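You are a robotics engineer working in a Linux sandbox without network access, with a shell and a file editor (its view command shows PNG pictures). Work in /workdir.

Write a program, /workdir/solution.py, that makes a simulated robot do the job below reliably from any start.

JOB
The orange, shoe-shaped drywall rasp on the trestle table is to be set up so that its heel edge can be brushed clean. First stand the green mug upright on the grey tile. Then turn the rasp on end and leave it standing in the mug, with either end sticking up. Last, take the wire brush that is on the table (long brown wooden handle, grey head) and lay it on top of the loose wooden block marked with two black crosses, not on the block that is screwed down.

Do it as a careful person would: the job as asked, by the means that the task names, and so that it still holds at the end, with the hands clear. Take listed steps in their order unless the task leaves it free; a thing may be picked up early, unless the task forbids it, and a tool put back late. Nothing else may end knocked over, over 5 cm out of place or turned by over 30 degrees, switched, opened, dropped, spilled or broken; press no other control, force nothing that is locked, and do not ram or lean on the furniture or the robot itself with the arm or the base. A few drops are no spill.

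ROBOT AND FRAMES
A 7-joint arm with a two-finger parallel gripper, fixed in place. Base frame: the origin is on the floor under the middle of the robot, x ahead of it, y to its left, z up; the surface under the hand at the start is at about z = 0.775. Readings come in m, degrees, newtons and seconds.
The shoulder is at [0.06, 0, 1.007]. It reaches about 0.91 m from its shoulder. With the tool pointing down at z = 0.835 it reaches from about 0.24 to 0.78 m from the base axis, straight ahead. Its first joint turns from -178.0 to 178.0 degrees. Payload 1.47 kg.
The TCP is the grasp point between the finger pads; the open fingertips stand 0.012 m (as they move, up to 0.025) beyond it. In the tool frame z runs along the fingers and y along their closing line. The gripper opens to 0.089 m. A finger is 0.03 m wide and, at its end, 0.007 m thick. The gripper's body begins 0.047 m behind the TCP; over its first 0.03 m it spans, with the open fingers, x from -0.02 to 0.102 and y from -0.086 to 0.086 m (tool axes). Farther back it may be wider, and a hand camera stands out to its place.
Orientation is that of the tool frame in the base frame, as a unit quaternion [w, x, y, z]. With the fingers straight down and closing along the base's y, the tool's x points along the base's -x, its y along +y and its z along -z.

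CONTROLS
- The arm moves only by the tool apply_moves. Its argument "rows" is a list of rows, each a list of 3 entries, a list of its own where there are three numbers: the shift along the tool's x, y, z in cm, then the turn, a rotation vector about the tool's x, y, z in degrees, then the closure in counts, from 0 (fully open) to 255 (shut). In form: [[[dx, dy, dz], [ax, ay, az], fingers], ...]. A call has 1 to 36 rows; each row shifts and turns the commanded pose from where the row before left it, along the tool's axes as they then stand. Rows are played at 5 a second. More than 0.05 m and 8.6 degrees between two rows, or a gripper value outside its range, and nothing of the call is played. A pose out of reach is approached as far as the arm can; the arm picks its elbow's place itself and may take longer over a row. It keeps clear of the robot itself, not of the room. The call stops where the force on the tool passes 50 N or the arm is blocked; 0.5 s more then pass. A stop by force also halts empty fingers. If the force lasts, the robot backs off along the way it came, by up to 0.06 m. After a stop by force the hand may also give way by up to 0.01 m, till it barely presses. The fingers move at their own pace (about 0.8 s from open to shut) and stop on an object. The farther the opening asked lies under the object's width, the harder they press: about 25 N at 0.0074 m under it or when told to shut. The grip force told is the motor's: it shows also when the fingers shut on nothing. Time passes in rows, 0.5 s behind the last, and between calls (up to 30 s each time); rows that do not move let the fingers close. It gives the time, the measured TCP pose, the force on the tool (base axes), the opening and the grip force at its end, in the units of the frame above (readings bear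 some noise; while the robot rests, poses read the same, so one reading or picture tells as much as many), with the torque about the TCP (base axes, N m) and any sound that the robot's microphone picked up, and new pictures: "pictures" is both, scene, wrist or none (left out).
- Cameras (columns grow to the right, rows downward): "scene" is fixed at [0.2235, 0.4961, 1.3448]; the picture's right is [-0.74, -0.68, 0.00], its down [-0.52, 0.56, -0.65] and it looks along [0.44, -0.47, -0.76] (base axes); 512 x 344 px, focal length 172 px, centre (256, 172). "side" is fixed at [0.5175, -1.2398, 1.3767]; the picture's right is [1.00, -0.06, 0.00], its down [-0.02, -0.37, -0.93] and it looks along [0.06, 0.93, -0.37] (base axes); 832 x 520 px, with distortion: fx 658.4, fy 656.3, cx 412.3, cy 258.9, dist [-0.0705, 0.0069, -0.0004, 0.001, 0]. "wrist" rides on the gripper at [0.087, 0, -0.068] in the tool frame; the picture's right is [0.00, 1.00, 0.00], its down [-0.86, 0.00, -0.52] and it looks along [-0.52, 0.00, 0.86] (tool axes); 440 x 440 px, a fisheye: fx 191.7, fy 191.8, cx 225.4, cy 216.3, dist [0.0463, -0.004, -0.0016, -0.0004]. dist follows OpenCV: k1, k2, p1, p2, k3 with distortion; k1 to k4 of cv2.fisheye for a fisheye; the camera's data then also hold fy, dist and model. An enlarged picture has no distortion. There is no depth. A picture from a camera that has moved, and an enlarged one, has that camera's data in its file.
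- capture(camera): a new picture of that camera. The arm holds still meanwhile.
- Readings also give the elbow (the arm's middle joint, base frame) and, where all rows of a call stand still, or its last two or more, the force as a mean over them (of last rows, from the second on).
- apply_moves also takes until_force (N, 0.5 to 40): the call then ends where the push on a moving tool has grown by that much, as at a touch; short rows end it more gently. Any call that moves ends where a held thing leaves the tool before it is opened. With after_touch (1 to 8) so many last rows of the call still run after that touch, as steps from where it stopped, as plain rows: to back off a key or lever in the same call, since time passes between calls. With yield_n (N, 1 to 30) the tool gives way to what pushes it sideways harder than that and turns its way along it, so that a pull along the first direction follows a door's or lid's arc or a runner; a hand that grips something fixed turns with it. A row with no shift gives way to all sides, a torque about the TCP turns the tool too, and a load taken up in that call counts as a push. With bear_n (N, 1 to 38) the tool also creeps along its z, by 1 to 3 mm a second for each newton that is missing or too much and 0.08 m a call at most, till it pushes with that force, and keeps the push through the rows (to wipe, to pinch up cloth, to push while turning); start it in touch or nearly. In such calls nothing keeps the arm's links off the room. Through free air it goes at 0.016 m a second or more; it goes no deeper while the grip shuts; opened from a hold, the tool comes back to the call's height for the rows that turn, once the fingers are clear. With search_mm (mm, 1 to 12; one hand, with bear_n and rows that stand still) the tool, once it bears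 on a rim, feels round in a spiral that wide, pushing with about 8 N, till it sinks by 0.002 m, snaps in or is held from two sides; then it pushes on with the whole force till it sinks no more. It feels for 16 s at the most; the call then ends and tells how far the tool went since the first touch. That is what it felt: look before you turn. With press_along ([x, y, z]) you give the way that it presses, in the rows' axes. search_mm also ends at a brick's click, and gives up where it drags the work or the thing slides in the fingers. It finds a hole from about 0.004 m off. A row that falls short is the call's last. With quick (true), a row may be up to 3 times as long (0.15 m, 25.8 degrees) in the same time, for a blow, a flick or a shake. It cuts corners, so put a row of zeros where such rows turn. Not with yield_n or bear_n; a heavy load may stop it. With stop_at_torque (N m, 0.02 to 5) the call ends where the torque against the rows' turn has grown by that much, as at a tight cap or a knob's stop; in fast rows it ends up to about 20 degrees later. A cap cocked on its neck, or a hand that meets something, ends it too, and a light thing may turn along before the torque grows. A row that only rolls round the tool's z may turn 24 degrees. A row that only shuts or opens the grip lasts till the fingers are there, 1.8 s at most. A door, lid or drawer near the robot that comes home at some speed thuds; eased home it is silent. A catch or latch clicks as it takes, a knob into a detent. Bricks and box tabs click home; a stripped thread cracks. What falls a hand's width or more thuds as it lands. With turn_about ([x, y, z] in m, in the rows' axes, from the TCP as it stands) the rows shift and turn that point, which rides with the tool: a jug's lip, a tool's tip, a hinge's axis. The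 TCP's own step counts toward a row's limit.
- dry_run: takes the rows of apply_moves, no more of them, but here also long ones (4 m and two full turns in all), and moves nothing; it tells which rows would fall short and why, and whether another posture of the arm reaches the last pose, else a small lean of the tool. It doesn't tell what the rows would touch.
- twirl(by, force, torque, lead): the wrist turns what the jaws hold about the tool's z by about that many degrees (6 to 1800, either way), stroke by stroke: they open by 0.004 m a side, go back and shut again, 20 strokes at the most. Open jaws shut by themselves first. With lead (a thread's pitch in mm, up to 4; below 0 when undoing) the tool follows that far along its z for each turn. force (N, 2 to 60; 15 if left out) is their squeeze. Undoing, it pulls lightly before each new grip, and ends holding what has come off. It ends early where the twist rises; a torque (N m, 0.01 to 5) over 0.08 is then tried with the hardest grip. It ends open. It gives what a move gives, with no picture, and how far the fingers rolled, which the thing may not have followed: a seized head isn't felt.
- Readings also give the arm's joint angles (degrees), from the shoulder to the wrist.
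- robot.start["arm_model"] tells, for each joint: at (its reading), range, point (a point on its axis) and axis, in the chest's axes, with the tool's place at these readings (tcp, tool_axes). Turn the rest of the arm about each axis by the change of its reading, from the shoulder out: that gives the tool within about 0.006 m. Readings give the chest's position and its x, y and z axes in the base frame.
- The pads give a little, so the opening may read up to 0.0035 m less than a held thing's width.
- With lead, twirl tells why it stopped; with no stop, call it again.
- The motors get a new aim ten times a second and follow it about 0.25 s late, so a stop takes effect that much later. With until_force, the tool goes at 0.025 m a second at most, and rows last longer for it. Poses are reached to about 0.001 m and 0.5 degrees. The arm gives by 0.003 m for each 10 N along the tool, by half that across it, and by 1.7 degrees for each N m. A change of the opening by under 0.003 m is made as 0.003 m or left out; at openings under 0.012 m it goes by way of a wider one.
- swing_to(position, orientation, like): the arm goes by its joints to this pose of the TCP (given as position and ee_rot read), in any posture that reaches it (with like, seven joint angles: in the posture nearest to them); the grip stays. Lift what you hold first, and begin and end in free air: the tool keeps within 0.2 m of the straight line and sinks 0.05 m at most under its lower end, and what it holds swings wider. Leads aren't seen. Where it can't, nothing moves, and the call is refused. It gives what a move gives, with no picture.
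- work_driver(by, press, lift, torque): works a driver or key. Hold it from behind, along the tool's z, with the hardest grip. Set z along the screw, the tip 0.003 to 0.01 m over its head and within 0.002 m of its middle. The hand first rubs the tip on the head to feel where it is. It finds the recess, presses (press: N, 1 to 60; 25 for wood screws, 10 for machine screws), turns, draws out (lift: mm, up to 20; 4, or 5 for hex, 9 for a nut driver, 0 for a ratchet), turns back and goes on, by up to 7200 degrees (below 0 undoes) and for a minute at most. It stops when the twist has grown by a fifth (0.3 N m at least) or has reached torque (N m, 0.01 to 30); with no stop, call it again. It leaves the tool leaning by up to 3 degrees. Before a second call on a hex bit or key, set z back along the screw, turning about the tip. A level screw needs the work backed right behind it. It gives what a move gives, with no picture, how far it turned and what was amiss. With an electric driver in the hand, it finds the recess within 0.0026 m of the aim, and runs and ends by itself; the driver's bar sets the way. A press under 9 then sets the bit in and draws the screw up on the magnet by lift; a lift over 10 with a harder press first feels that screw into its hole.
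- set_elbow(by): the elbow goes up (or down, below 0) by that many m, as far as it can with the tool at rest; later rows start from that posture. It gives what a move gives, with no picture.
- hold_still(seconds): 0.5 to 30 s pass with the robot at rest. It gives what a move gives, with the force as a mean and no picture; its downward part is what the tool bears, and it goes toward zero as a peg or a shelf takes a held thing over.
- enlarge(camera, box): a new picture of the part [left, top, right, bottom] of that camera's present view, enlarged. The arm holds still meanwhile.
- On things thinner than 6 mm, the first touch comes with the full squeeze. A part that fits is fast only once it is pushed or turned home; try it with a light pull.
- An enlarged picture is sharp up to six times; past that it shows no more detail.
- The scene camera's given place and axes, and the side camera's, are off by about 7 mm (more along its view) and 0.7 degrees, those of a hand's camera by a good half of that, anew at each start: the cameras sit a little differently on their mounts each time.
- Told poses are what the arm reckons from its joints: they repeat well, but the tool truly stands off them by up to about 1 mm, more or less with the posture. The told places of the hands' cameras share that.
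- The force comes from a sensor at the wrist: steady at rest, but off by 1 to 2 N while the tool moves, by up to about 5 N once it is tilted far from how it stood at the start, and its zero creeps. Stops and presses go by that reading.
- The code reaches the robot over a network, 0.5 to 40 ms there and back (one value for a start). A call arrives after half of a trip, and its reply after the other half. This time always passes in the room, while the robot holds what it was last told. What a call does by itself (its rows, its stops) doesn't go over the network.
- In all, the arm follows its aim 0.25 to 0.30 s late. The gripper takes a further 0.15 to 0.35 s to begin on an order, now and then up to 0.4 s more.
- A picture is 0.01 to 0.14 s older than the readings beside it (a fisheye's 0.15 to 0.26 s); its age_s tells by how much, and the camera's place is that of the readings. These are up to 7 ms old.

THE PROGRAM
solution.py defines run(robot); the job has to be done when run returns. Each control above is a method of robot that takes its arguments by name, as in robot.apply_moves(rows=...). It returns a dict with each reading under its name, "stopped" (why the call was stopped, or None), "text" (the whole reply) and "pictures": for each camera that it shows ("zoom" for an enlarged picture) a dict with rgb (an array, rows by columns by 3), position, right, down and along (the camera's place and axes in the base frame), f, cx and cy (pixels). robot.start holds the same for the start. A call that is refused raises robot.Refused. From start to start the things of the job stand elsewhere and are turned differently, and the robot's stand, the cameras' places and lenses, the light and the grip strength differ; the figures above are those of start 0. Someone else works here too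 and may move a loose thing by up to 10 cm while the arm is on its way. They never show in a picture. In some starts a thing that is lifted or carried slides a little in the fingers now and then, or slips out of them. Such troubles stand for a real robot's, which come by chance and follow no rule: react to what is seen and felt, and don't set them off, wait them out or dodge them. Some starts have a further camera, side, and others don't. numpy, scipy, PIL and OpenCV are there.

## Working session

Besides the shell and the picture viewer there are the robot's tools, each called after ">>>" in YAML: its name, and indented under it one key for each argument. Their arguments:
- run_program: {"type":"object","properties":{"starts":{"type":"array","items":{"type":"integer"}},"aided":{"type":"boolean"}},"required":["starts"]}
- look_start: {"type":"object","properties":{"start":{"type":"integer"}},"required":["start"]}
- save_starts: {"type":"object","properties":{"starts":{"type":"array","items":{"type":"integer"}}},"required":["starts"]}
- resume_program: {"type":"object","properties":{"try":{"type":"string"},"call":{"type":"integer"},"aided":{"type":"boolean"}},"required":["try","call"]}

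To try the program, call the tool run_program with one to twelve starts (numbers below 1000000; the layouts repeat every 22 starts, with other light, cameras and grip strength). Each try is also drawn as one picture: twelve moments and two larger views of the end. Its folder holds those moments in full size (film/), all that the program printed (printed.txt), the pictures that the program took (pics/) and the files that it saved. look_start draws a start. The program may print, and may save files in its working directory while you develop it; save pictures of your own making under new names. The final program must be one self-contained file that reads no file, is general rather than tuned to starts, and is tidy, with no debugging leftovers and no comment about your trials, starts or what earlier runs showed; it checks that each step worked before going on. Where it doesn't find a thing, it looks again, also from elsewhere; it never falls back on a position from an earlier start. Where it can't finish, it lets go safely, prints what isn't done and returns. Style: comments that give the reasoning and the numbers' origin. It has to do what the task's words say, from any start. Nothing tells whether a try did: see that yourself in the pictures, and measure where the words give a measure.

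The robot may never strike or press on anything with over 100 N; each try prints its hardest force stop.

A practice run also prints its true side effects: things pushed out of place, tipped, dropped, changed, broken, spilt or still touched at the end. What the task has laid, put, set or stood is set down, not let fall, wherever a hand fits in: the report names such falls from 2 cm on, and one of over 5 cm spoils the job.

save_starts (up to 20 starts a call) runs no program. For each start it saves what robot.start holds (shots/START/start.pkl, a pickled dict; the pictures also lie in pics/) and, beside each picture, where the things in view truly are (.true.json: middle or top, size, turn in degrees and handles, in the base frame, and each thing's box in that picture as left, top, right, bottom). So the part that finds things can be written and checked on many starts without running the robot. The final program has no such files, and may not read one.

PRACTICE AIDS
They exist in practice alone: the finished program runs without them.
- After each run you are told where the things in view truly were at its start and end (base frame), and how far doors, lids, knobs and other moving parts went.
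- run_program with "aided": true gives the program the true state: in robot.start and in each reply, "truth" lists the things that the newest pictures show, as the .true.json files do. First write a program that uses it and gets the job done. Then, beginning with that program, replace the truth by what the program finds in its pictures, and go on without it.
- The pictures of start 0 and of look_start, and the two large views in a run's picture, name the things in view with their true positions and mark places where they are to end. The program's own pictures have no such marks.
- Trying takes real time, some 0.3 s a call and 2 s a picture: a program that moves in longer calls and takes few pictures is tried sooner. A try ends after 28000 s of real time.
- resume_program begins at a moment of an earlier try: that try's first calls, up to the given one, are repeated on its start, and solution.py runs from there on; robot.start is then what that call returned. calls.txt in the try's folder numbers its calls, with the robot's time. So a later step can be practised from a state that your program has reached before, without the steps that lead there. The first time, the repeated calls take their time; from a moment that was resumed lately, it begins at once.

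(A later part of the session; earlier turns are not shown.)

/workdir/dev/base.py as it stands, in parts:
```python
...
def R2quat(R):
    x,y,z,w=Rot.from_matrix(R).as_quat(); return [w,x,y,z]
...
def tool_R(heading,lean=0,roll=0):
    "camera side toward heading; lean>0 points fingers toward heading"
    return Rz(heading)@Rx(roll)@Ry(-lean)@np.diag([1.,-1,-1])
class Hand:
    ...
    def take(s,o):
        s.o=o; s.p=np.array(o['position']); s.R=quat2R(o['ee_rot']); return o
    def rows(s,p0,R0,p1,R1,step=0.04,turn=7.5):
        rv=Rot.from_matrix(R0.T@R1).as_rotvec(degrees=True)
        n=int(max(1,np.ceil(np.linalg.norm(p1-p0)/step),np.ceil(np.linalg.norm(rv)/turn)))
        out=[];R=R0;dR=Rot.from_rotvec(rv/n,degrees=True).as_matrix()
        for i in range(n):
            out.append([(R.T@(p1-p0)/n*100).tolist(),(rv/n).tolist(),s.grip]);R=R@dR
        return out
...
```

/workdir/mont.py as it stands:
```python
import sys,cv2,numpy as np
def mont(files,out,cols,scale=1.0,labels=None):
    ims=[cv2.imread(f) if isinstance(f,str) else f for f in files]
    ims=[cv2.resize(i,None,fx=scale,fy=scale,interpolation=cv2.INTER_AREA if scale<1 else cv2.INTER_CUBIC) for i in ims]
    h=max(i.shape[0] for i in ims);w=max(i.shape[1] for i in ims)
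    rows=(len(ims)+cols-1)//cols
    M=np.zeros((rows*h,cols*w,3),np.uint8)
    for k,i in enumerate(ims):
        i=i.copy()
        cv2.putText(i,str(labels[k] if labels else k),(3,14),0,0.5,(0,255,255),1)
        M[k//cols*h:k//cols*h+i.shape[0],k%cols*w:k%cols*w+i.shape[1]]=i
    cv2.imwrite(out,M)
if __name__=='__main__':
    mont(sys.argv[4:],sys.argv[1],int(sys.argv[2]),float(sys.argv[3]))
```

>>> run_program:
  starts: [2]
  aided: true

```text
start 2: the program ran to its end; ended at 44 s after 36 calls; force stops 0; side effects: none; picture: runs/004_start2/film.png
truly, at the start (base frame, m): mug middle [0.385, -0.148, 0.822], turned 64.0 degrees; floor tile middle [0.672, 0.104, 0.779], turned 26.0 degrees; drywall rasp middle [0.792, -0.027, 0.798], turned 33.0 degrees; wire brush middle [0.204, -0.427, 0.788], turned -43.0 degrees; marked block middle [0.632, -0.656, 0.794], turned -46.0 degrees; screw gun middle [0.588, -0.389, 0.809], turned 30.0 degrees; screw gun direction switch middle [0.584, -0.374, 0.812], slid to 0.0 (shut 0.0, open 0.008); wire nut middle [0.626, -0.23, 0.788], turned -45.0 degrees; screw gun chuck middle [0.644, -0.295, 0.807], turned to -0.0 degrees (shut 0.0, open 360.0); carpenter pencil middle [0.417, -0.417, 0.779], turned 45.0 degrees; screw gun trigger middle [0.607, -0.389, 0.809], slid to -0.0 (shut 0.0, open 0.008); wire nut middle [0.675, -0.244, 0.788], turned -45.0 degrees
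truly, at the end (base frame, m): mug middle [0.385, -0.148, 0.822], turned 64.0 degrees; floor tile middle [0.672, 0.104, 0.779], turned 26.0 degrees; drywall rasp middle [0.792, -0.027, 0.798], turned 33.0 degrees; wire brush middle [0.204, -0.427, 0.788], turned -43.0 degrees; marked block middle [0.632, -0.656, 0.794], turned -46.0 degrees; first cleat screw middle [0.799, -0.12, 0.819], slid to 0.0 (shut 0.0, open 0.01); second cleat screw middle [0.764, -0.155, 0.819], slid to 0.0 (shut 0.0, open 0.01); screwdriver middle [0.972, -0.003, 0.787], turned -43.0 degrees; third cleat screw middle [0.728, -0.191, 0.808], slid to -0.0 (shut 0.0, open 0.016); wire nut middle [0.626, -0.23, 0.788], turned -45.0 degrees; wire nut middle [0.675, -0.244, 0.788], turned -45.0 degrees; seam tape roll middle [0.955, -0.148, 0.799], turned -45.0 degrees; screw gun chuck middle [0.644, -0.295, 0.807], turned to -0.0 degrees (shut 0.0, open 360.0); single wall box middle [0.806, -0.311, 0.81], turned -35.0 degrees
truly, parts that move: screw gun direction switch slides from 0 (shut) to 8 (open) mm: 0 at the start, 0 to 0 on the way, 0 at the end; screw gun chuck turns from 0 (shut) to 360 (open) degrees: -0 at the start, -0 to -0 on the way, -0 at the end; screw gun trigger slides from 0 (shut) to 8 (open) mm: -0 at the start, -0 to -0 on the way, -0 at the end; first cleat screw slides from 0 (shut) to 10 (open) mm: 0 at the start, 0 to 0 on the way, 0 at the end; second cleat screw slides from 0 (shut) to 10 (open) mm: 0 at the start, 0 to 0 on the way, 0 at the end; third cleat screw slides from 0 (shut) to 16 (open) mm: -0 at the start, -0 to -0 on the way, -0 at the end
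[250.0, -100.0]
chest position: [0.0001, -0.0001, 1.0069]
chest axes: [[1.0, 0.0, 0.0], [0.0, 1.0, 0.0], [0.0, 0.0, 1.0]]
[0.5503, 0.1501, 0.9998] [-0.169, 0.686, 0.686, 0.176] [-0.3, 0.4, -0.1] [-0.07, -0.03, 0.02] 28.9
[0.5503, 0.1506, 0.9997] [0.004, 0.709, 0.705, 0.004] [-0.3, 0.3, -0.3] [-0.03, -0.05, 0.0] 30.7
[0.5503, 0.1505, 0.9998] [-0.169, 0.687, 0.686, 0.172] [0.1, -0.1, 0.0] [-0.02, 0.02, 0.05] 32.4
[0.5502, 0.1507, 1.0001] [0.001, 0.708, 0.706, 0.003] [0.1, 0.1, -0.1] [-0.02, 0.02, 0.0] 34.3
[0.5497, 0.1504, 0.9998] [-0.169, 0.687, 0.685, 0.173] [0.3, -0.3, -0.1] [0.02, 0.04, 0.06] 36.0
[0.5501, 0.1505, 1.0002] [0.002, 0.707, 0.707, 0.003] [0.3, 0.0, 0.0] [0.0, 0.04, 0.0] 37.8
{'stopped': None, 'text': 'would fall short: row 1, 2 (row 1: the arm is stretched; short by 0.326 m and 0.0 degrees; no clear posture reaches the last pose from here)', 'would fall short': 'row 1, 2 (row 1: the arm is stretched; short by 0.326 m and 0.0 degrees; no clear posture reaches the last pose from here)', 'truth': [{'name': 'mug', 'centre': [0.385, -0.148, 0.822], 'size': [0.116, 0.078, 0.095], 'yaw': 64.0, 'tilt': 0, 'foot_top_z': [0.775, 0.87], 'handles': [[0.408, -0.1, 0.83]]}, {'name': 'floor tile', 'centre': [0.672, 0.104, 0.779], 'size': [0.15, 0.15, 0.009], 'yaw': 26.0, 'tilt': 0, 'foot_top_z': [0.775, 0.784]}, {'name': 'drywall rasp', 'centre': [0.792, -0.027, 0.798], 'size': [0.14, 0.042, 0.046], 'yaw': 33.0, 'tilt': 0, 'foot_top_z': [0.775, 0.821]}, {'name': 'wire brush', 'centre': [0.204, -0.427, 0.788], 'size': [0.26, 0.022, 0.026], 'yaw': -43.0, 'tilt': 0, 'foot_top_z': [0.775, 0.801]}, {'name': 'marked block', 'centre': [0.632, -0.656, 0.794], 'size': [0.16, 0.089, 0.038], 'yaw': -46.0, 'tilt': 0, 'foot_top_z': [0.775, 0.813]}, {'name': 'first cleat screw', 'centre':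 [0.799, -0.12, 0.819], 'moves': 'slides', 'axis': [0.0, 0.0, -1.0], 'now': 0.0, 'shut_open': [0.0, 0.01]}, {'name': 'second cleat screw', 'centre': [0.764, -0.155, 0.819], 'moves': 'slides', 'axis': [0.0, 0.0, -1.0], 'now': 0.0, 'shut_open': [0.0, 0.01]}, {'name': 'third cleat screw', 'centre': [0.728, -0.191, 0.808], 'moves': 'slides', 'axis': [0.0, 0.0, 1.0], 'now': -0.0, 'shut_open': [0.0, 0.016]}, {'name': 'wire nut', 'centre': [0.626, -0.23, 0.788], 'size': [0.024, 0.017, 0.026], 'yaw': -45.0, 'tilt': 0, 'foot_top_z': [0.775, 0.801]}], 'pictures': {}}
go [0.66 0.1  0.88] got [0.6599 0.0994 0.8802] rot err [-0.29 -0.05  0.5 ] None [28.4, 34.2, -0.1, 101.3, -74.6, 69.6, 132.0] 44.0
```

```bash
cd /workdir; R=runs/004_start2; cut -c1-200 $R/printed.txt | head -32; ls $R/pics/*.png; python3 mont.py v/a.png 3 0.75 $(ls $R/pics/*.png | grep -v 000_ )
```

```text
go [0.55 0.15 1.  ] got [0.5497 0.15   1.0001] rot err [-0.41  0.08  0.16] None [11.9, 6.7, 5.4, 103.5, -0.7, 69.3, -72.4] 6.4
[0.5497 0.1499 1.0001] [0.001, 0.708, 0.706, 0.004] [0.1, -0.3, -0.1] [0.05, 0.02, 0.01]
[0.5497 0.1499 1.0001] [0.001, 0.708, 0.706, 0.004] [0.1, -0.1, 0.2] [0.02, 0.02, 0.0]
[0.5497 0.1499 1.0001] [0.001, 0.708, 0.706, 0.004] [0.0, -0.1, 0.1] [0.01, -0.01, 0.0]
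[0.5506, 0.2698, 0.9998] [0.002, 0.708, 0.706, 0.002] [0.1, -0.1, 0.3] 17.6
[0.5498, 0.1502, 1.0004] [0.001, 0.708, 0.706, 0.004] [0.0, -0.1, 0.0] 18.9
[0.5508, 0.2695, 1.0009] [0.002, 0.708, 0.706, 0.003] [-0.2, 0.0, -0.4] 21.0
[0.5505, 0.1502, 0.9995] [0.002, 0.708, 0.706, 0.003] [0.3, 0.0, -0.2] 23.2
[0.5506, 0.2697, 1.0003] [0.002, 0.708, 0.706, 0.002] [0.4, -0.3, 0.1] 24.5
[0.5501, 0.1498, 0.9996] [0.001, 0.708, 0.706, 0.004] [0.4, -0.2, -0.2] 26.0
t: 27.2
position: [0.5502, 0.1503, 0.9996]
ee_rot: [0.001, 0.708, 0.706, 0.004]
wrist_force: [0.2, 0.1, -0.1]
mean force: [0.21, 0.01, -0.24]
torque: [-0.01, 0.03, 0.0]
width: 0.0884
finger_force: 0.2
joint angles: [9.9, 6.8, 7.5, 103.5, -0.9, 69.3, -72.1]
elbow: [0.144, 0.022, 1.2919]
joints allow a turn about the tool's z of: [250.0, -100.0]
chest position: [0.0001, -0.0001, 1.0069]
chest axes: [[1.0, 0.0, 0.0], [0.0, 1.0, 0.0], [0.0, 0.0, 1.0]]
[0.5503, 0.1501, 0.9998] [-0.169, 0.686, 0.686, 0.176] [-0.3, 0.4, -0.1] [-0.07, -0.03, 0.02] 28.9
[0.5503, 0.1506, 0.9997] [0.004, 0.709, 0.705, 0.004] [-0.3, 0.3, -0.3] [-0.03, -0.05, 0.0] 30.7
[0.5503, 0.1505, 0.9998] [-0.169, 0.687, 0.686, 0.172] [0.1, -0.1, 0.0] [-0.02, 0.02, 0.05] 32.4
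[0.5502, 0.1507, 1.0001] [0.001, 0.708, 0.706, 0.003] [0.1, 0.1, -0.1] [-0.02, 0.02, 0.0] 34.3
[0.5497, 0.1504, 0.9998] [-0.169, 0.687, 0.685, 0.173] [0.3, -0.3, -0.1] [0.02, 0.04, 0.06] 36.0
[0.5501, 0.1505, 1.0002] [0.002, 0.707, 0.707, 0.003] [0.3, 0.0, 0.0] [0.0, 0.04, 0.0] 37.8
{'stopped': None, 'text': 'would fall short: row 1, 2 (row 1: the arm is stretched; short by 0.326 m and 0.0 degrees; no clear posture reaches the last pose from here)', 'would fall short': 'row 1, 2 
go [0.66 0.1  0.88] got [0.6599 0.0994 0.8802] rot err [-0.29 -0.05  0.5 ] None [28.4, 34.2, -0.1, 101.3, -74.6, 69.6, 132.0] 44.0
runs/004_start2/pics/000_scene.png
runs/004_start2/pics/000_side.png
runs/004_start2/pics/000_wrist.png
runs/004_start2/pics/001_zoom.png
runs/004_start2/pics/002_zoom.png
runs/004_start2/pics/003_zoom.png
runs/004_start2/pics/005_side.png
runs/004_start2/pics/006_zoom.png
runs/004_start2/pics/007_zoom.png
runs/004_start2/pics/010_zoom.png
runs/004_start2/pics/011_zoom.png
runs/004_start2/pics/013_zoom.png
runs/004_start2/pics/015_zoom.png
runs/004_start2/pics/042_wrist.png
runs/004_start2/pics/043_zoom.png
```

View /workdir/v/a.png

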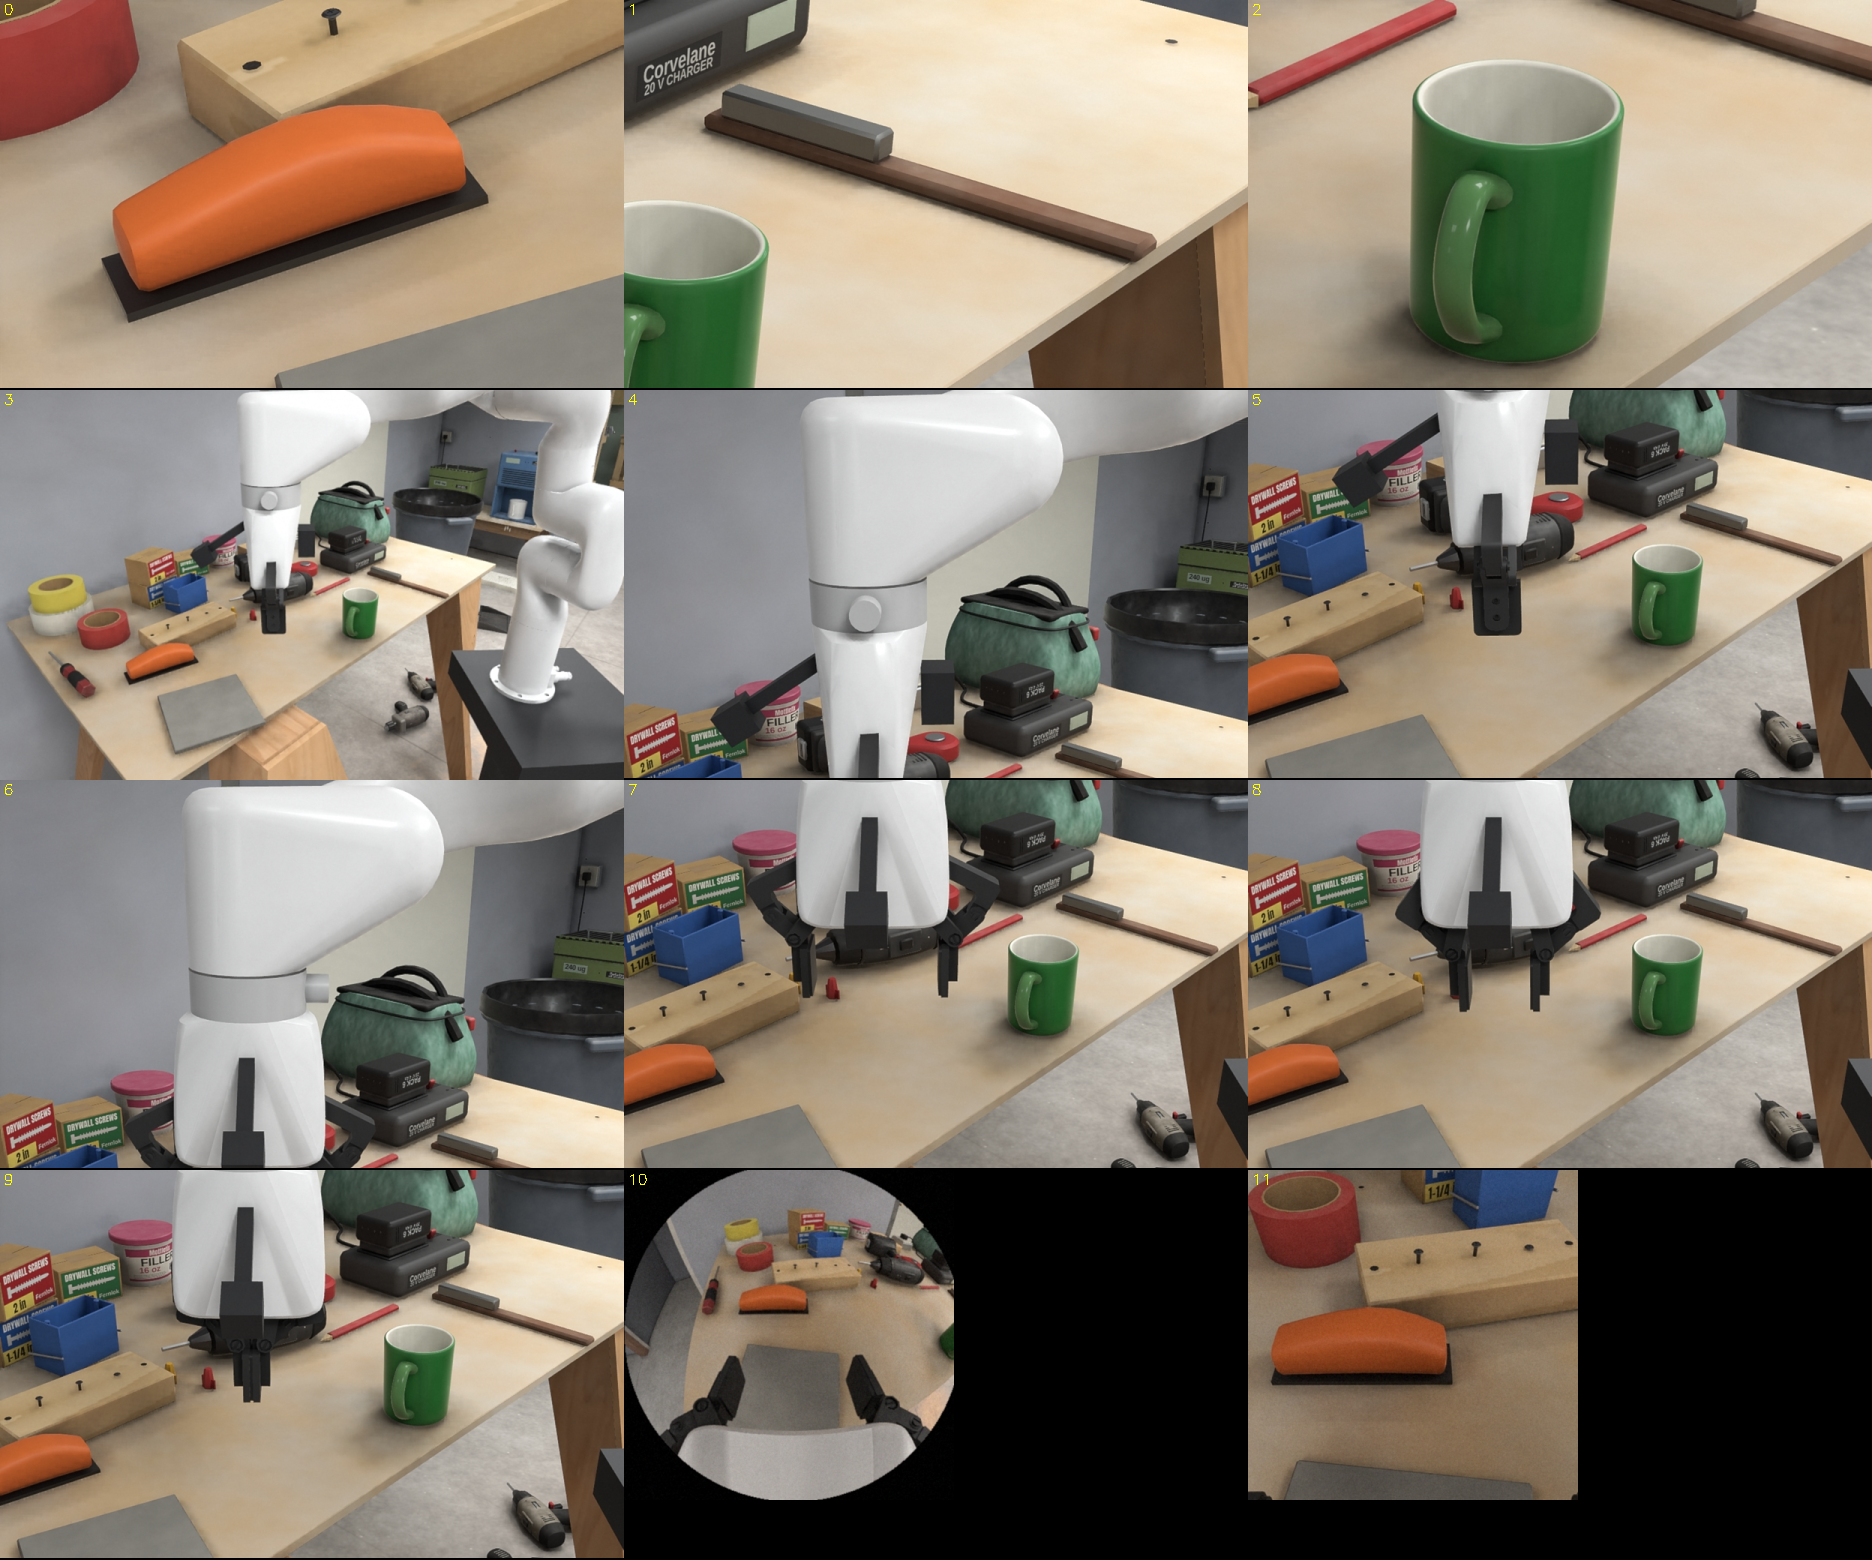

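```bash
cd /workdir; cat > dev/cam.py <<'E'
import numpy as np, cv2
class View:
    def __init__(s,d):
        s.rgb=d['rgb']; s.c=np.array(d['position'],float); s.R=np.array([d['right'],d['down'],d['along']],float).T
        s.f=d['f']; s.fy=d.get('fy',d['f']); s.cx=d['cx']; s.cy=d['cy']; s.model=d.get('model'); s.k=d.get('dist')
    def project(s,P):
        q=(np.asarray(P,float)-s.c)@s.R
        x,y,z=q[...,0],q[...,1],q[...,2]
        if s.model=='fisheye':
            r=np.hypot(x,y)+1e-12; t=np.arctan2(r,z); k=s.k; t2=t*t
            g=t*(1+t2*(k[0]+t2*(k[1]+t2*(k[2]+t2*k[3]))))/r
            return np.stack([s.f*x*g+s.cx,s.fy*y*g+s.cy],-1)
        z=np.maximum(z,1e-6); x=x/z;y=y/z
        if s.model=='radial':
            k=s.k;r2=np.minimum(x*x+y*y,2);g=1+r2*(k[0]+r2*(k[1]+r2*k[4]))
            x,y=x*g+2*k[2]*x*y+k[3]*(r2+2*x*x),y*g+k[2]*(r2+2*y*y)+2*k[3]*x*y
        return np.stack([s.f*x+s.cx,s.fy*y+s.cy],-1)
    def plane(s,o,u,v,nu,nv,res):
        U,V=np.meshgrid(np.arange(nu)*res,np.arange(nv)*res)
        P=np.array(o)+U[...,None]*np.array(u)+V[...,None]*np.array(v)
        m=(s.project(P)-0.5).astype(np.float32)
        return cv2.remap(s.rgb,m[...,0],m[...,1],cv2.INTER_LINEAR)
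E
cat > t1.py <<'E'
import sys; sys.path.insert(0,'dev')
from cam import *; import pickle
from mont import mont
L=pickle.load(open('runs/004_start2/log.pkl','rb'))
def grid(im,res,x0,y0,step=0.01):
    im=im[...,::-1].copy()
    for k in range(-40,40):
        u=int(round((k*step-x0)/res)); v=int(round((k*step-y0)/res))
        c=(0,255,255) if k%5==0 else (0,140,140)
        ov=im.copy()
        cv2.line(ov,(u,0),(u,9999),c,1);cv2.line(ov,(0,v),(9999,v),c,1)
        im=cv2.addWeighted(im,0.6,ov,0.4,0)
        if k%5==0:
            cv2.putText(im,str(k*10),(u+2,im.shape[0]-4),0,0.45,(255,0,0),1);cv2.putText(im,str(k*10),(2,v-2),0,0.45,(255,0,0),1)
    return im
out=[]
for i,ax in ((5,0),(7,1),(8,1),(9,1)):
    v=View(L[i]['pictures']['zoom']); p,R=L[i]['tcp']
    u=R[:,ax]; w=R[:,2]
    out.append(grid(v.plane(p-0.12*u-0.16*w,u,w,600,500,0.0004),0.0004,-0.12,-0.16))
v=View(L[4]['pictures']['zoom']); p,R=L[4]['tcp']
out.append(grid(v.plane(p-0.2*R[:,0]-0.35*R[:,2],R[:,0],R[:,2],600,500,0.0006),0.0006,-0.2,-0.35))
v=View(L[6]['pictures']['zoom']); p,R=L[6]['tcp']
out.append(grid(v.plane(p-0.2*R[:,1]-0.35*R[:,2],R[:,1],R[:,2],600,500,0.0006),0.0006,-0.2,-0.35))
mont(out,'v/a.png',3)
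E
python3 t1.py
```

```text
(no output)
```

View /workdir/v/a.png

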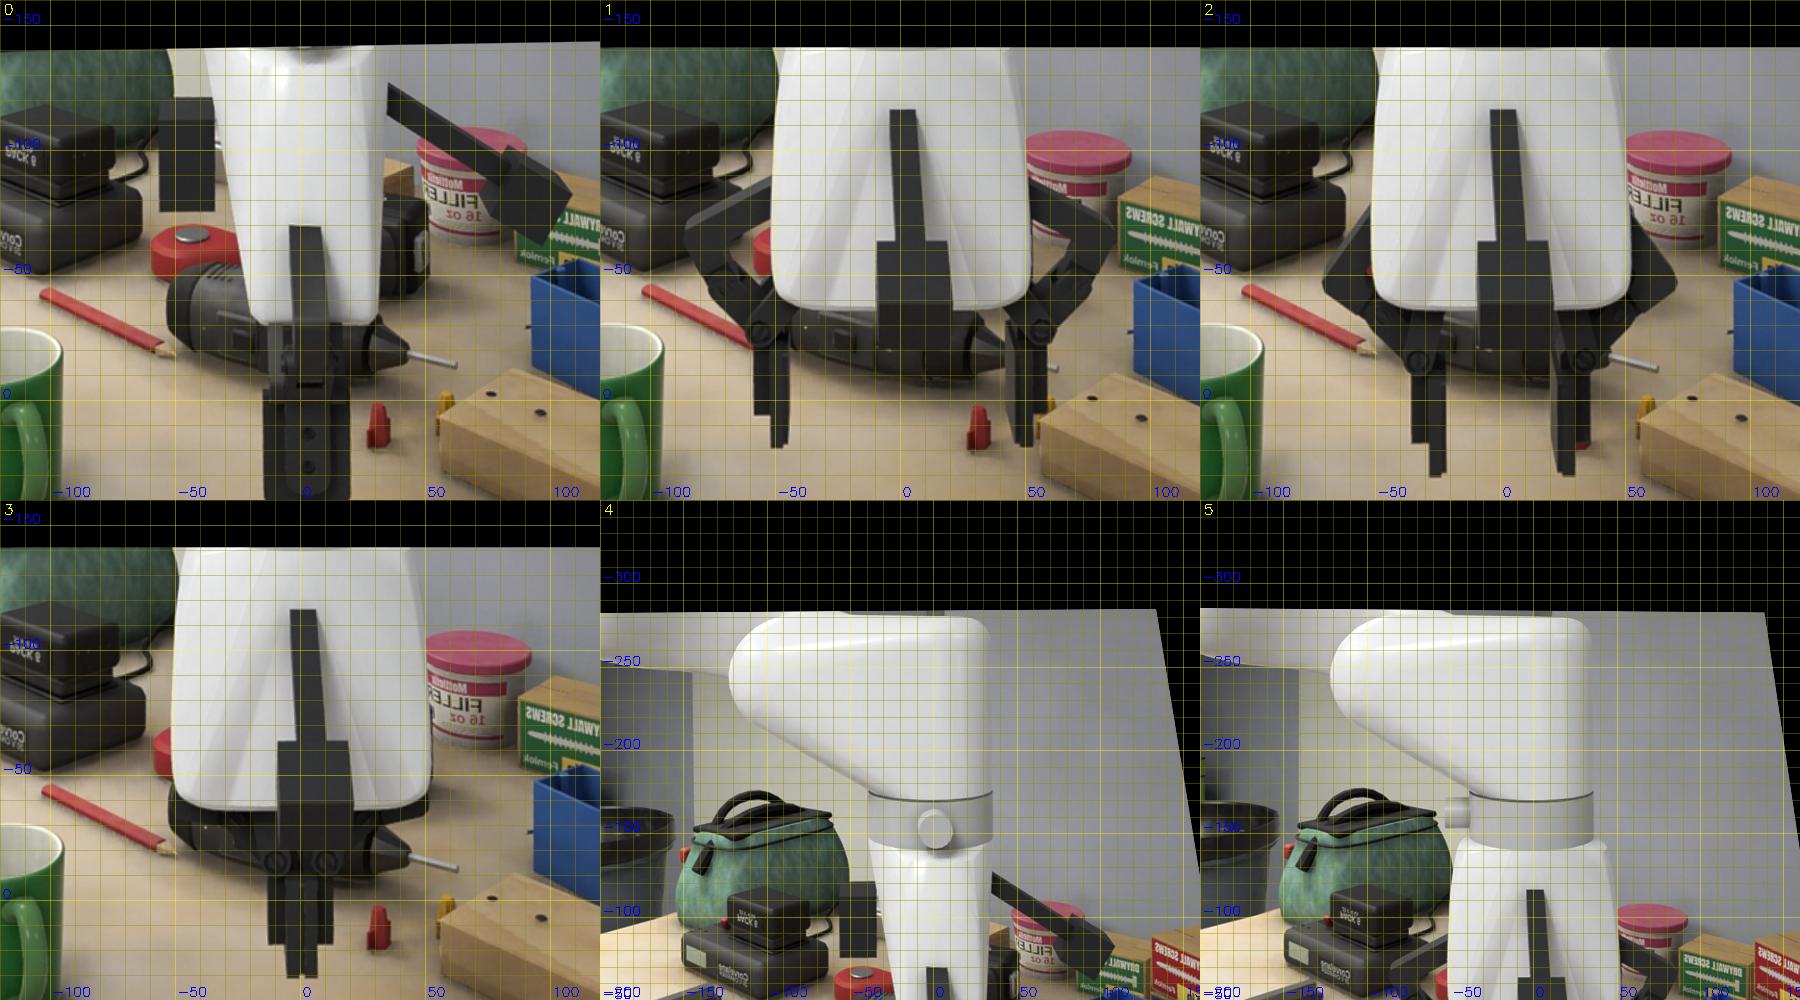

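```bash
cd /workdir; cat > t2.py <<'E'
exec(open('t1.py').read().split('out=[]')[0])
L3=pickle.load(open('runs/003_start2/log.pkl','rb'))
Z=[View(o['pictures']['zoom']) for o in L3 if 'zoom' in o['pictures']]
out=[]
def ax(y): y=np.radians(y); return np.array([np.cos(y),np.sin(y),0]),np.array([-np.sin(y),np.cos(y),0])
up=np.array([0,0,1.])
c=np.array([0.792,-0.027,0.775]);u,w=ax(33)
out.append(grid(Z[4].plane(c-0.09*u-0.06*w+0.022*up,u,w,600,400,0.0003),0.0003,-0.09,-0.06))
v=View(L[0]['pictures']['zoom']); print(v.c)
out.append(grid(v.plane(c-0.09*u+0.08*up,u,-up,600,400,0.0003),0.0003,-0.09,-0.08))
v=View(L[-1]['pictures']['zoom']); print(v.c)
out.append(grid(v.plane(c-0.09*u+0.08*up+0.021*w,u,-up,600,400,0.0003),0.0003,-0.09,-0.08))
c=np.array([0.204,-0.427,0.775]);u,w=ax(-43)
out.append(grid(Z[7].plane(c-0.15*u-0.06*w+0.012*up,u,w,600,240,0.0005),0.0005,-0.15,-0.06))
out.append(grid(Z[7].plane(c-0.15*u-0.06*w+0.026*up,u,w,600,240,0.0005),0.0005,-0.15,-0.06))
v=View(L[1]['pictures']['zoom'])
out.append(grid(v.plane(c-0.15*u+0.011*w+0.08*up,u,-up,600,240,0.0005),0.0005,-0.15,-0.08))
c=np.array([0.632,-0.656,0.775]);u,w=ax(-46)
out.append(grid(Z[5].plane(c-0.09*u-0.06*w+0.038*up,u,w,600,400,0.0003),0.0003,-0.09,-0.06))
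u,w=ax(64);c=np.array([0.385,-0.148,0.775])-0.019*u
out.append(grid(Z[6].plane(c-0.09*u-0.06*w+0.095*up,u,w,600,400,0.0003),0.0003,-0.09,-0.06))
out.append(grid(Z[6].plane(c-0.09*u-0.06*w+0.008*up,u,w,600,400,0.0003),0.0003,-0.09,-0.06))
mont(out,'v/a.png',3)
E
python3 t2.py
```

```text
[0.5186 0.6821 1.275 ]
[0.6457 0.1204 0.9877]
```

View /workdir/v/a.png

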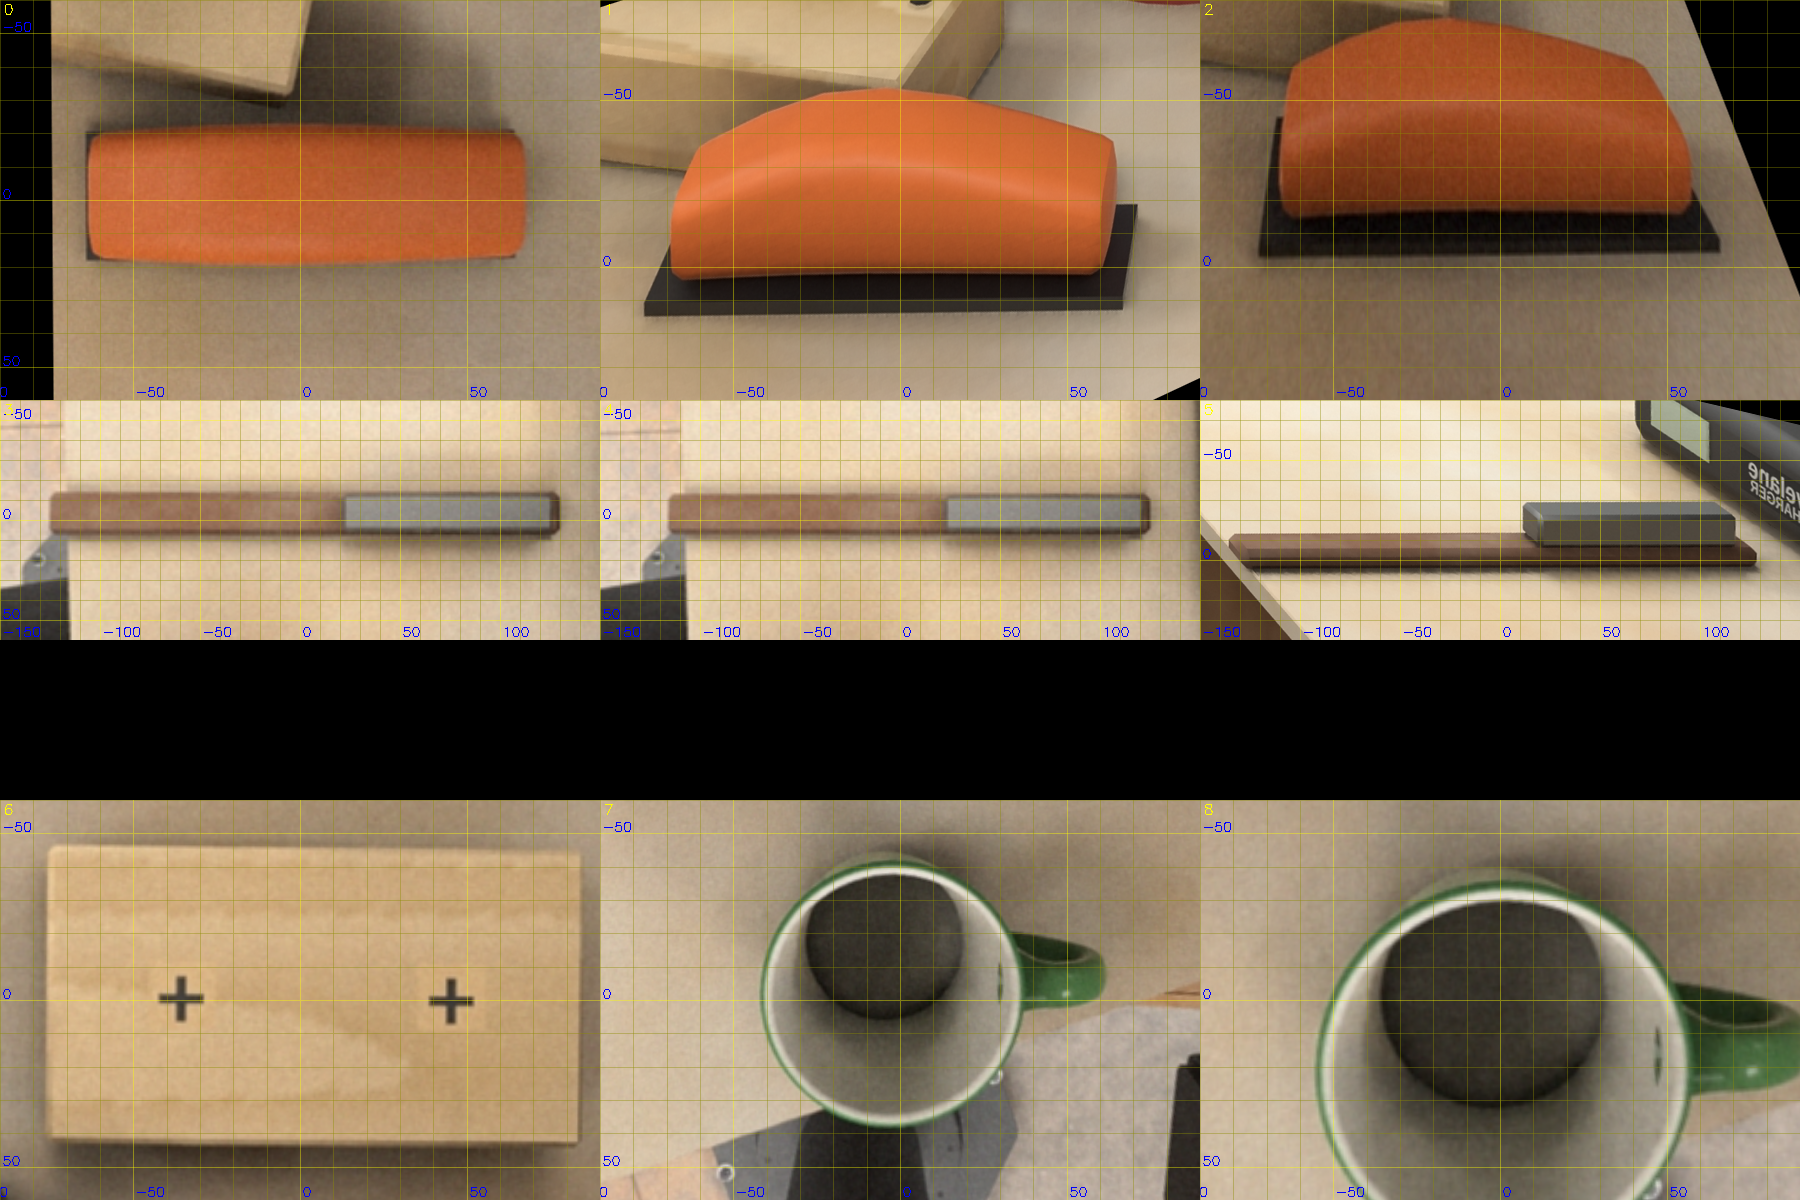

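```bash
cd /workdir; cat > dev/e3.py <<'E'
def run(robot):
    h=Hand(robot); log=[]
    T={t['name']:t for t in robot.start['truth']}
    def truth(o,name):
        for t in o.get('truth',[]):
            if t['name']==name: print('   TRUE',{k:t[k] for k in ('name','centre','yaw','tilt','foot_top_z')})
    def shot(name):
        o=robot.capture(camera='wrist'); truth(o,name); o['tcp']=(h.p,h.R); log.append(o)
        o=robot.capture(camera='side')
    def go(p,R,**kw):
        o=h.go(p,R,**kw)
        if not o['stopped']: h.p,h.R=np.array(p,float),R
        print('   ',o['wrist_force'],o['torque'],o['width'],o['finger_force'])
        return o
    def grip(g):
        h.grip=g; o=robot.apply_moves(rows=[[[0,0,0],[0,0,0],g]]); print('grip',o['width'],o['finger_force'],o['wrist_force'])
    def weigh():
        o=robot.hold_still(seconds=2); print('weigh',o['text'].replace('\n','; ')[:260])
    def d(y): return np.array([np.cos(np.radians(y)),np.sin(np.radians(y)),0])
    up=np.array([0,0,1.])
    m=T['mug']; c=np.array(m['centre'])-0.019*d(m['yaw']); c[2]=0.87
    R=tool_R(m['yaw']-180,20)
    h.take(robot.swing_to(position=(c+0.12*up).tolist(),orientation=R2quat(R),like=[-40,0,0,100,0,70,0]))
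    p=c-0.018*up-0.004*R[:,2]
    go(p+0.06*up,R); shot('mug'); go(p,R,step=0.02); weigh(); grip(255); go(p+0.04*up,R,step=0.01); weigh(); shot('mug')
    t=np.array(T['floor tile']['centre']); t[2]=0.879
    R=tool_R(10,20); p=t-0.018*up-0.004*R[:,2]
    go(p+0.031*up,R,step=0.025); shot('mug')
    go(p+0.008*up,R,step=0.01)
    o=go(p-0.008*up,R,step=0.002,until_force=2.5); print(o['text']); weigh()
    grip(0); go(h.p+0.12*up,R); shot('mug')
    r=T['drywall rasp']; u=d(r['yaw']); R=tool_R(r['yaw'],30)
    P=np.array(r['centre'])-0.045*u; P[2]=0.775+0.023; p=P-0.01*R[:,2]
    grip(70); go(p+0.14*up-0.03*u,R); go(p+0.05*up-0.02*u,R); shot('drywall rasp'); go(p,R,step=0.01); weigh(); grip(255); shot('drywall rasp')
    go(p+0.05*up-0.02*u,R,step=0.01); weigh(); shot('drywall rasp')
    go(p+0.25*up-0.1*u,R,step=0.025); shot('drywall rasp')
    R2=tool_R(-70,-60)
    print(robot.dry_run(rows=h.rows(h.p,h.R,h.p,R2))['text'])
    R2=tool_R(-90,-60); p=t+(0.008-0.095+0.115)*up-0.01*R2[:,2]
    go(p+0.15*up,tool_R(-90,30));go(p+0.15*up,R2); shot('drywall rasp')
    go(p+0.1*up,R2); shot('drywall rasp'); go(p+0.012*up,R2,step=0.01,until_force=3)
    o=go(p-0.008*up,R2,step=0.002,until_force=2.5); print(o['text']); weigh(); shot('drywall rasp')
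    grip(90); shot('drywall rasp'); grip(0); go(h.p-0.08*R2[:,2]+0.04*up,R2); go(h.p+0.1*up,R2); shot('drywall rasp')
    b=T['wire brush']; u=d(b['yaw']); R=tool_R(b['yaw'],35)
    P=np.array(b['centre']); P[2]=0.775+0.022; p=P-0.012*R[:,2]
    h.take(robot.swing_to(position=(p+0.25*up).tolist(),orientation=R2quat(R),like=[-60,0,0,100,0,70,0])); print(h.o['joint angles'])
    grip(110); go(p+0.08*up,R); shot('wire brush'); go(p,R,step=0.01); weigh(); grip(255); go(p+0.04*up,R,step=0.01); weigh(); shot('wire brush')
    go(p+0.15*up,R)
    k=np.array(T['marked block']['centre']); k[2]=0.813+0.022; R=tool_R(-48,35); p=k-0.012*R[:,2]-0.01*d(-48)
    go(p+0.1*up-0.2*d(-48),R); go(p+0.06*up-0.02*d(-48),R); shot('wire brush'); go(p+0.008*up,R,step=0.01)
    o=go(p-0.008*up,R,step=0.002,until_force=2.5); print(o['text']); weigh(); grip(120); go(h.p-0.1*R[:,2]+0.03*up,R); shot('wire brush')
    pickle.dump(log,open('log.pkl','wb'))
E
cat dev/base.py dev/e3.py > solution.py
```

```text
(no output)
```

>>> run_program:
  starts: [3]
  aided: true

```text
start 3: the program ran to its end; ended at 101 s after 83 calls; force stops 0; side effects: mug tipped; picture: runs/005_start3/film.png
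truly, at the start (base frame, m): mug middle [0.374, -0.312, 0.822], turned 119.0 degrees; floor tile middle [0.677, 0.036, 0.779], turned -176.0 degrees; drywall rasp middle [0.898, -0.035, 0.798], turned -40.0 degrees; wire brush middle [0.164, -0.414, 0.788], turned -80.0 degrees; marked block middle [0.595, -0.667, 0.794], turned 122.0 degrees; carpenter pencil middle [0.417, -0.417, 0.779], turned 45.0 degrees; battery pack middle [0.357, -0.597, 0.861], turned -135.0 degrees; screw gun middle [0.588, -0.389, 0.809], turned 30.0 degrees; pack six release button middle [0.317, -0.638, 0.86], turned to -0.0 degrees (shut 0.0, open 12.0); screw gun direction switch middle [0.584, -0.374, 0.812], slid to 0.0 (shut 0.0, open 0.008); chalk line reel middle [0.507, -0.515, 0.792], turned 15.0 degrees; table charger switch middle [0.288, -0.641, 0.837], turned to -0.0 degrees (shut 0.0, open 52.0); table charger middle [0.333, -0.615, 0.803], turned -135.0 degrees; screw gun trigger middle [0.607, -0.389, 0.809], slid to -0.0 (shut 0.0, open 0.008); screw gun chuck middle [0.644, -0.295, 0.807], turned to -0.0 degrees (shut 0.0, open 360.0); wire nut middle [0.626, -0.23, 0.788], turned -45.0 degrees
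truly, at the end (base frame, m): mug middle [0.228, -0.313, 0.806], turned 52.0 degrees; floor tile middle [0.677, 0.036, 0.779], turned -176.0 degrees; drywall rasp middle [0.674, 0.0, 0.805], turned 89.0 degrees; wire brush middle [0.586, -0.661, 0.826], turned -47.0 degrees; marked block middle [0.595, -0.667, 0.794], turned 122.0 degrees; chalk line reel middle [0.507, -0.515, 0.792], turned 15.0 degrees; battery pack middle [0.357, -0.597, 0.861], turned -135.0 degrees; battery pack middle [0.643, -0.493, 0.812], turned 30.0 degrees; table charger plug middle [0.538, -0.792, 0.826], turned -45.0 degrees; pack six release button middle [0.317, -0.638, 0.86], turned to -0.0 degrees (shut 0.0, open 12.0); filler tub middle [0.764, -0.608, 0.817], turned -135.0 degrees; table charger middle [0.333, -0.615, 0.803], turned -135.0 degrees; table charger cord middle [0.431, -0.796, 0.795]; screw gun trigger middle [0.607, -0.389, 0.809], slid to -0.0 (shut 0.0, open 0.008); screw gun middle [0.588, -0.389, 0.809], turned 30.0 degrees; screw gun direction switch middle [0.584, -0.374, 0.812], slid to 0.0 (shut 0.0, open 0.008)
truly, parts that move: pack six release button turns from 0 (shut) to 12 (open) degrees: -0 at the start, -0 to -0 on the way, -0 at the end; screw gun direction switch slides from 0 (shut) to 8 (open) mm: 0 at the start, 0 to 0 on the way, 0 at the end; table charger switch turns from 0 (shut) to 52 (open) degrees: -0 at the start, -0 to -0 on the way, -0 at the end; screw gun trigger slides from 0 (shut) to 8 (open) mm: -0 at the start, -0 to -0 on the way, -0 at the end; screw gun chuck turns from 0 (shut) to 360 (open) degrees: -0 at the start, -0 to -0 on the way, -0 at the end; first cleat screw slides from 0 (shut) to 10 (open) mm: 0 at the start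, 0 to 0 on the way, 0 at the end; second cleat screw slides from 0 (shut) to 10 (open) mm: 0 at the start, 0 to 0 on the way, 0 at the end; third cleat screw slides from 0 (shut) to 16 (open) mm: -0 at the start, -0 to -0 on the way, -0 at the end
.826], 'yaw': -78.0, 'tilt': 0, 'foot_top_z': [0.812, 0.84]}
go [ 0.1628 -0.4072  0.9568] got [ 0.1632 -0.4081  0.9568] rot err [-0.3   0.36  0.02] None [-49.9, -29.5, -30.1, 156.8, -47.8, 18.8, 40.4] 87.8
    [0.3, 0.0, -0.9] [0.02, 0.02, -0.04] 0.022 28.5
go [ 0.4499 -0.5058  0.9448] got [ 0.4498 -0.5077  0.9442] rot err [-0.31  0.06 -0.07] None [-27.5, 17.6, -25.0, 114.9, 29.7, 15.6, -27.4] 89.9
    [0.3, -0.1, -1.2] [-0.03, -0.01, 0.0] 0.022 28.0
go [ 0.5703 -0.6396  0.9048] got [ 0.5694 -0.6416  0.9049] rot err [-0.26  0.16 -0.06] None [-40.4, 57.3, -21.0, 57.4, 30.2, 34.0, -18.7] 91.6
    [0.0, -0.3, -1.4] [0.0, -0.03, 0.01] 0.022 27.8
   TRUE {'name': 'wire brush', 'centre': [0.573, -0.646, 0.884], 'yaw': -46.0, 'tilt': 1, 'foot_top_z': [0.87, 0.898]}
go [ 0.5837 -0.6545  0.8528] got [ 0.5823 -0.6565  0.853 ] rot err [-0.26  0.16 -0.06] None [-43.1, 68.2, -19.8, 45.6, 29.7, 34.2, -16.7] 93.4
    [0.3, -0.1, -1.4] [0.02, 0.01, -0.02] 0.022 28.1
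go [ 0.5837 -0.6545  0.8368] got [ 0.5831 -0.6569  0.8466] rot err [-0.33  0.33 -0.03] stopped in row 6: the force on the tool changed by as much as was asked; the commanded pose now lies on the row's line, as far along as the tool got [-43.2, 69.1, -19.6, 45.2, 29.7, 33.7, -16.7] 95.2
    [0.6, -0.5, -0.1] [-0.03, -0.03, -0.01] 0.022 28.1
t: 95.2
position: [0.5831, -0.6569, 0.8466]
ee_rot: [0.126, 0.87, -0.388, 0.276]
wrist_force: [0.6, -0.5, -0.1]
torque: [-0.03, -0.03, -0.01]
width: 0.022
finger_force: 28.1
joint angles: [-43.2, 69.1, -19.6, 45.2, 29.7, 33.7, -16.7]
elbow: [0.2601, -0.2121, 1.066]
joints allow a turn about the tool's z of: [200.0, -180.0]
chest position: [-0.0, -0.0001, 1.007]
chest axes: [[1.0, 0.0, 0.0], [0.0, 1.0, 0.0], [0.0, 0.0, 1.0]]
stopped in row 6: the force on the tool changed by as much as was asked; the commanded pose now lies on the row's line, as far along as the tool got
weigh t: 97.7; position: [0.5831, -0.6569, 0.8466]; ee_rot: [0.126, 0.87, -0.388, 0.276]; wrist_force: [0.3, -0.1, -0.2]; mean force: [0.53, -0.3, -0.13]; torque: [0.06, 0.02, 0.0]; width: 0.022; finger_force: 27.9; joint angles: [-43.2, 69.1, -19.6, 45.1, 29.7, 33.
grip 0.0473 0.0 [0.3, -0.3, -0.1]
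go [ 0.5447 -0.6143  0.9585] got [ 0.5451 -0.6141  0.9587] rot err [-0.09  0.05  0.1 ] None [-37.4, 44.3, -21.9, 71.3, 28.5, 33.6, -19.9] 100.5
    [0.3, -0.1, -0.3] [0.0, -0.01, 0.0] 0.0473 0.2
   TRUE {'name': 'wire brush', 'centre': [0.586, -0.661, 0.826], 'yaw': -47.0, 'tilt': 0, 'foot_top_z': [0.813, 0.839]}
```

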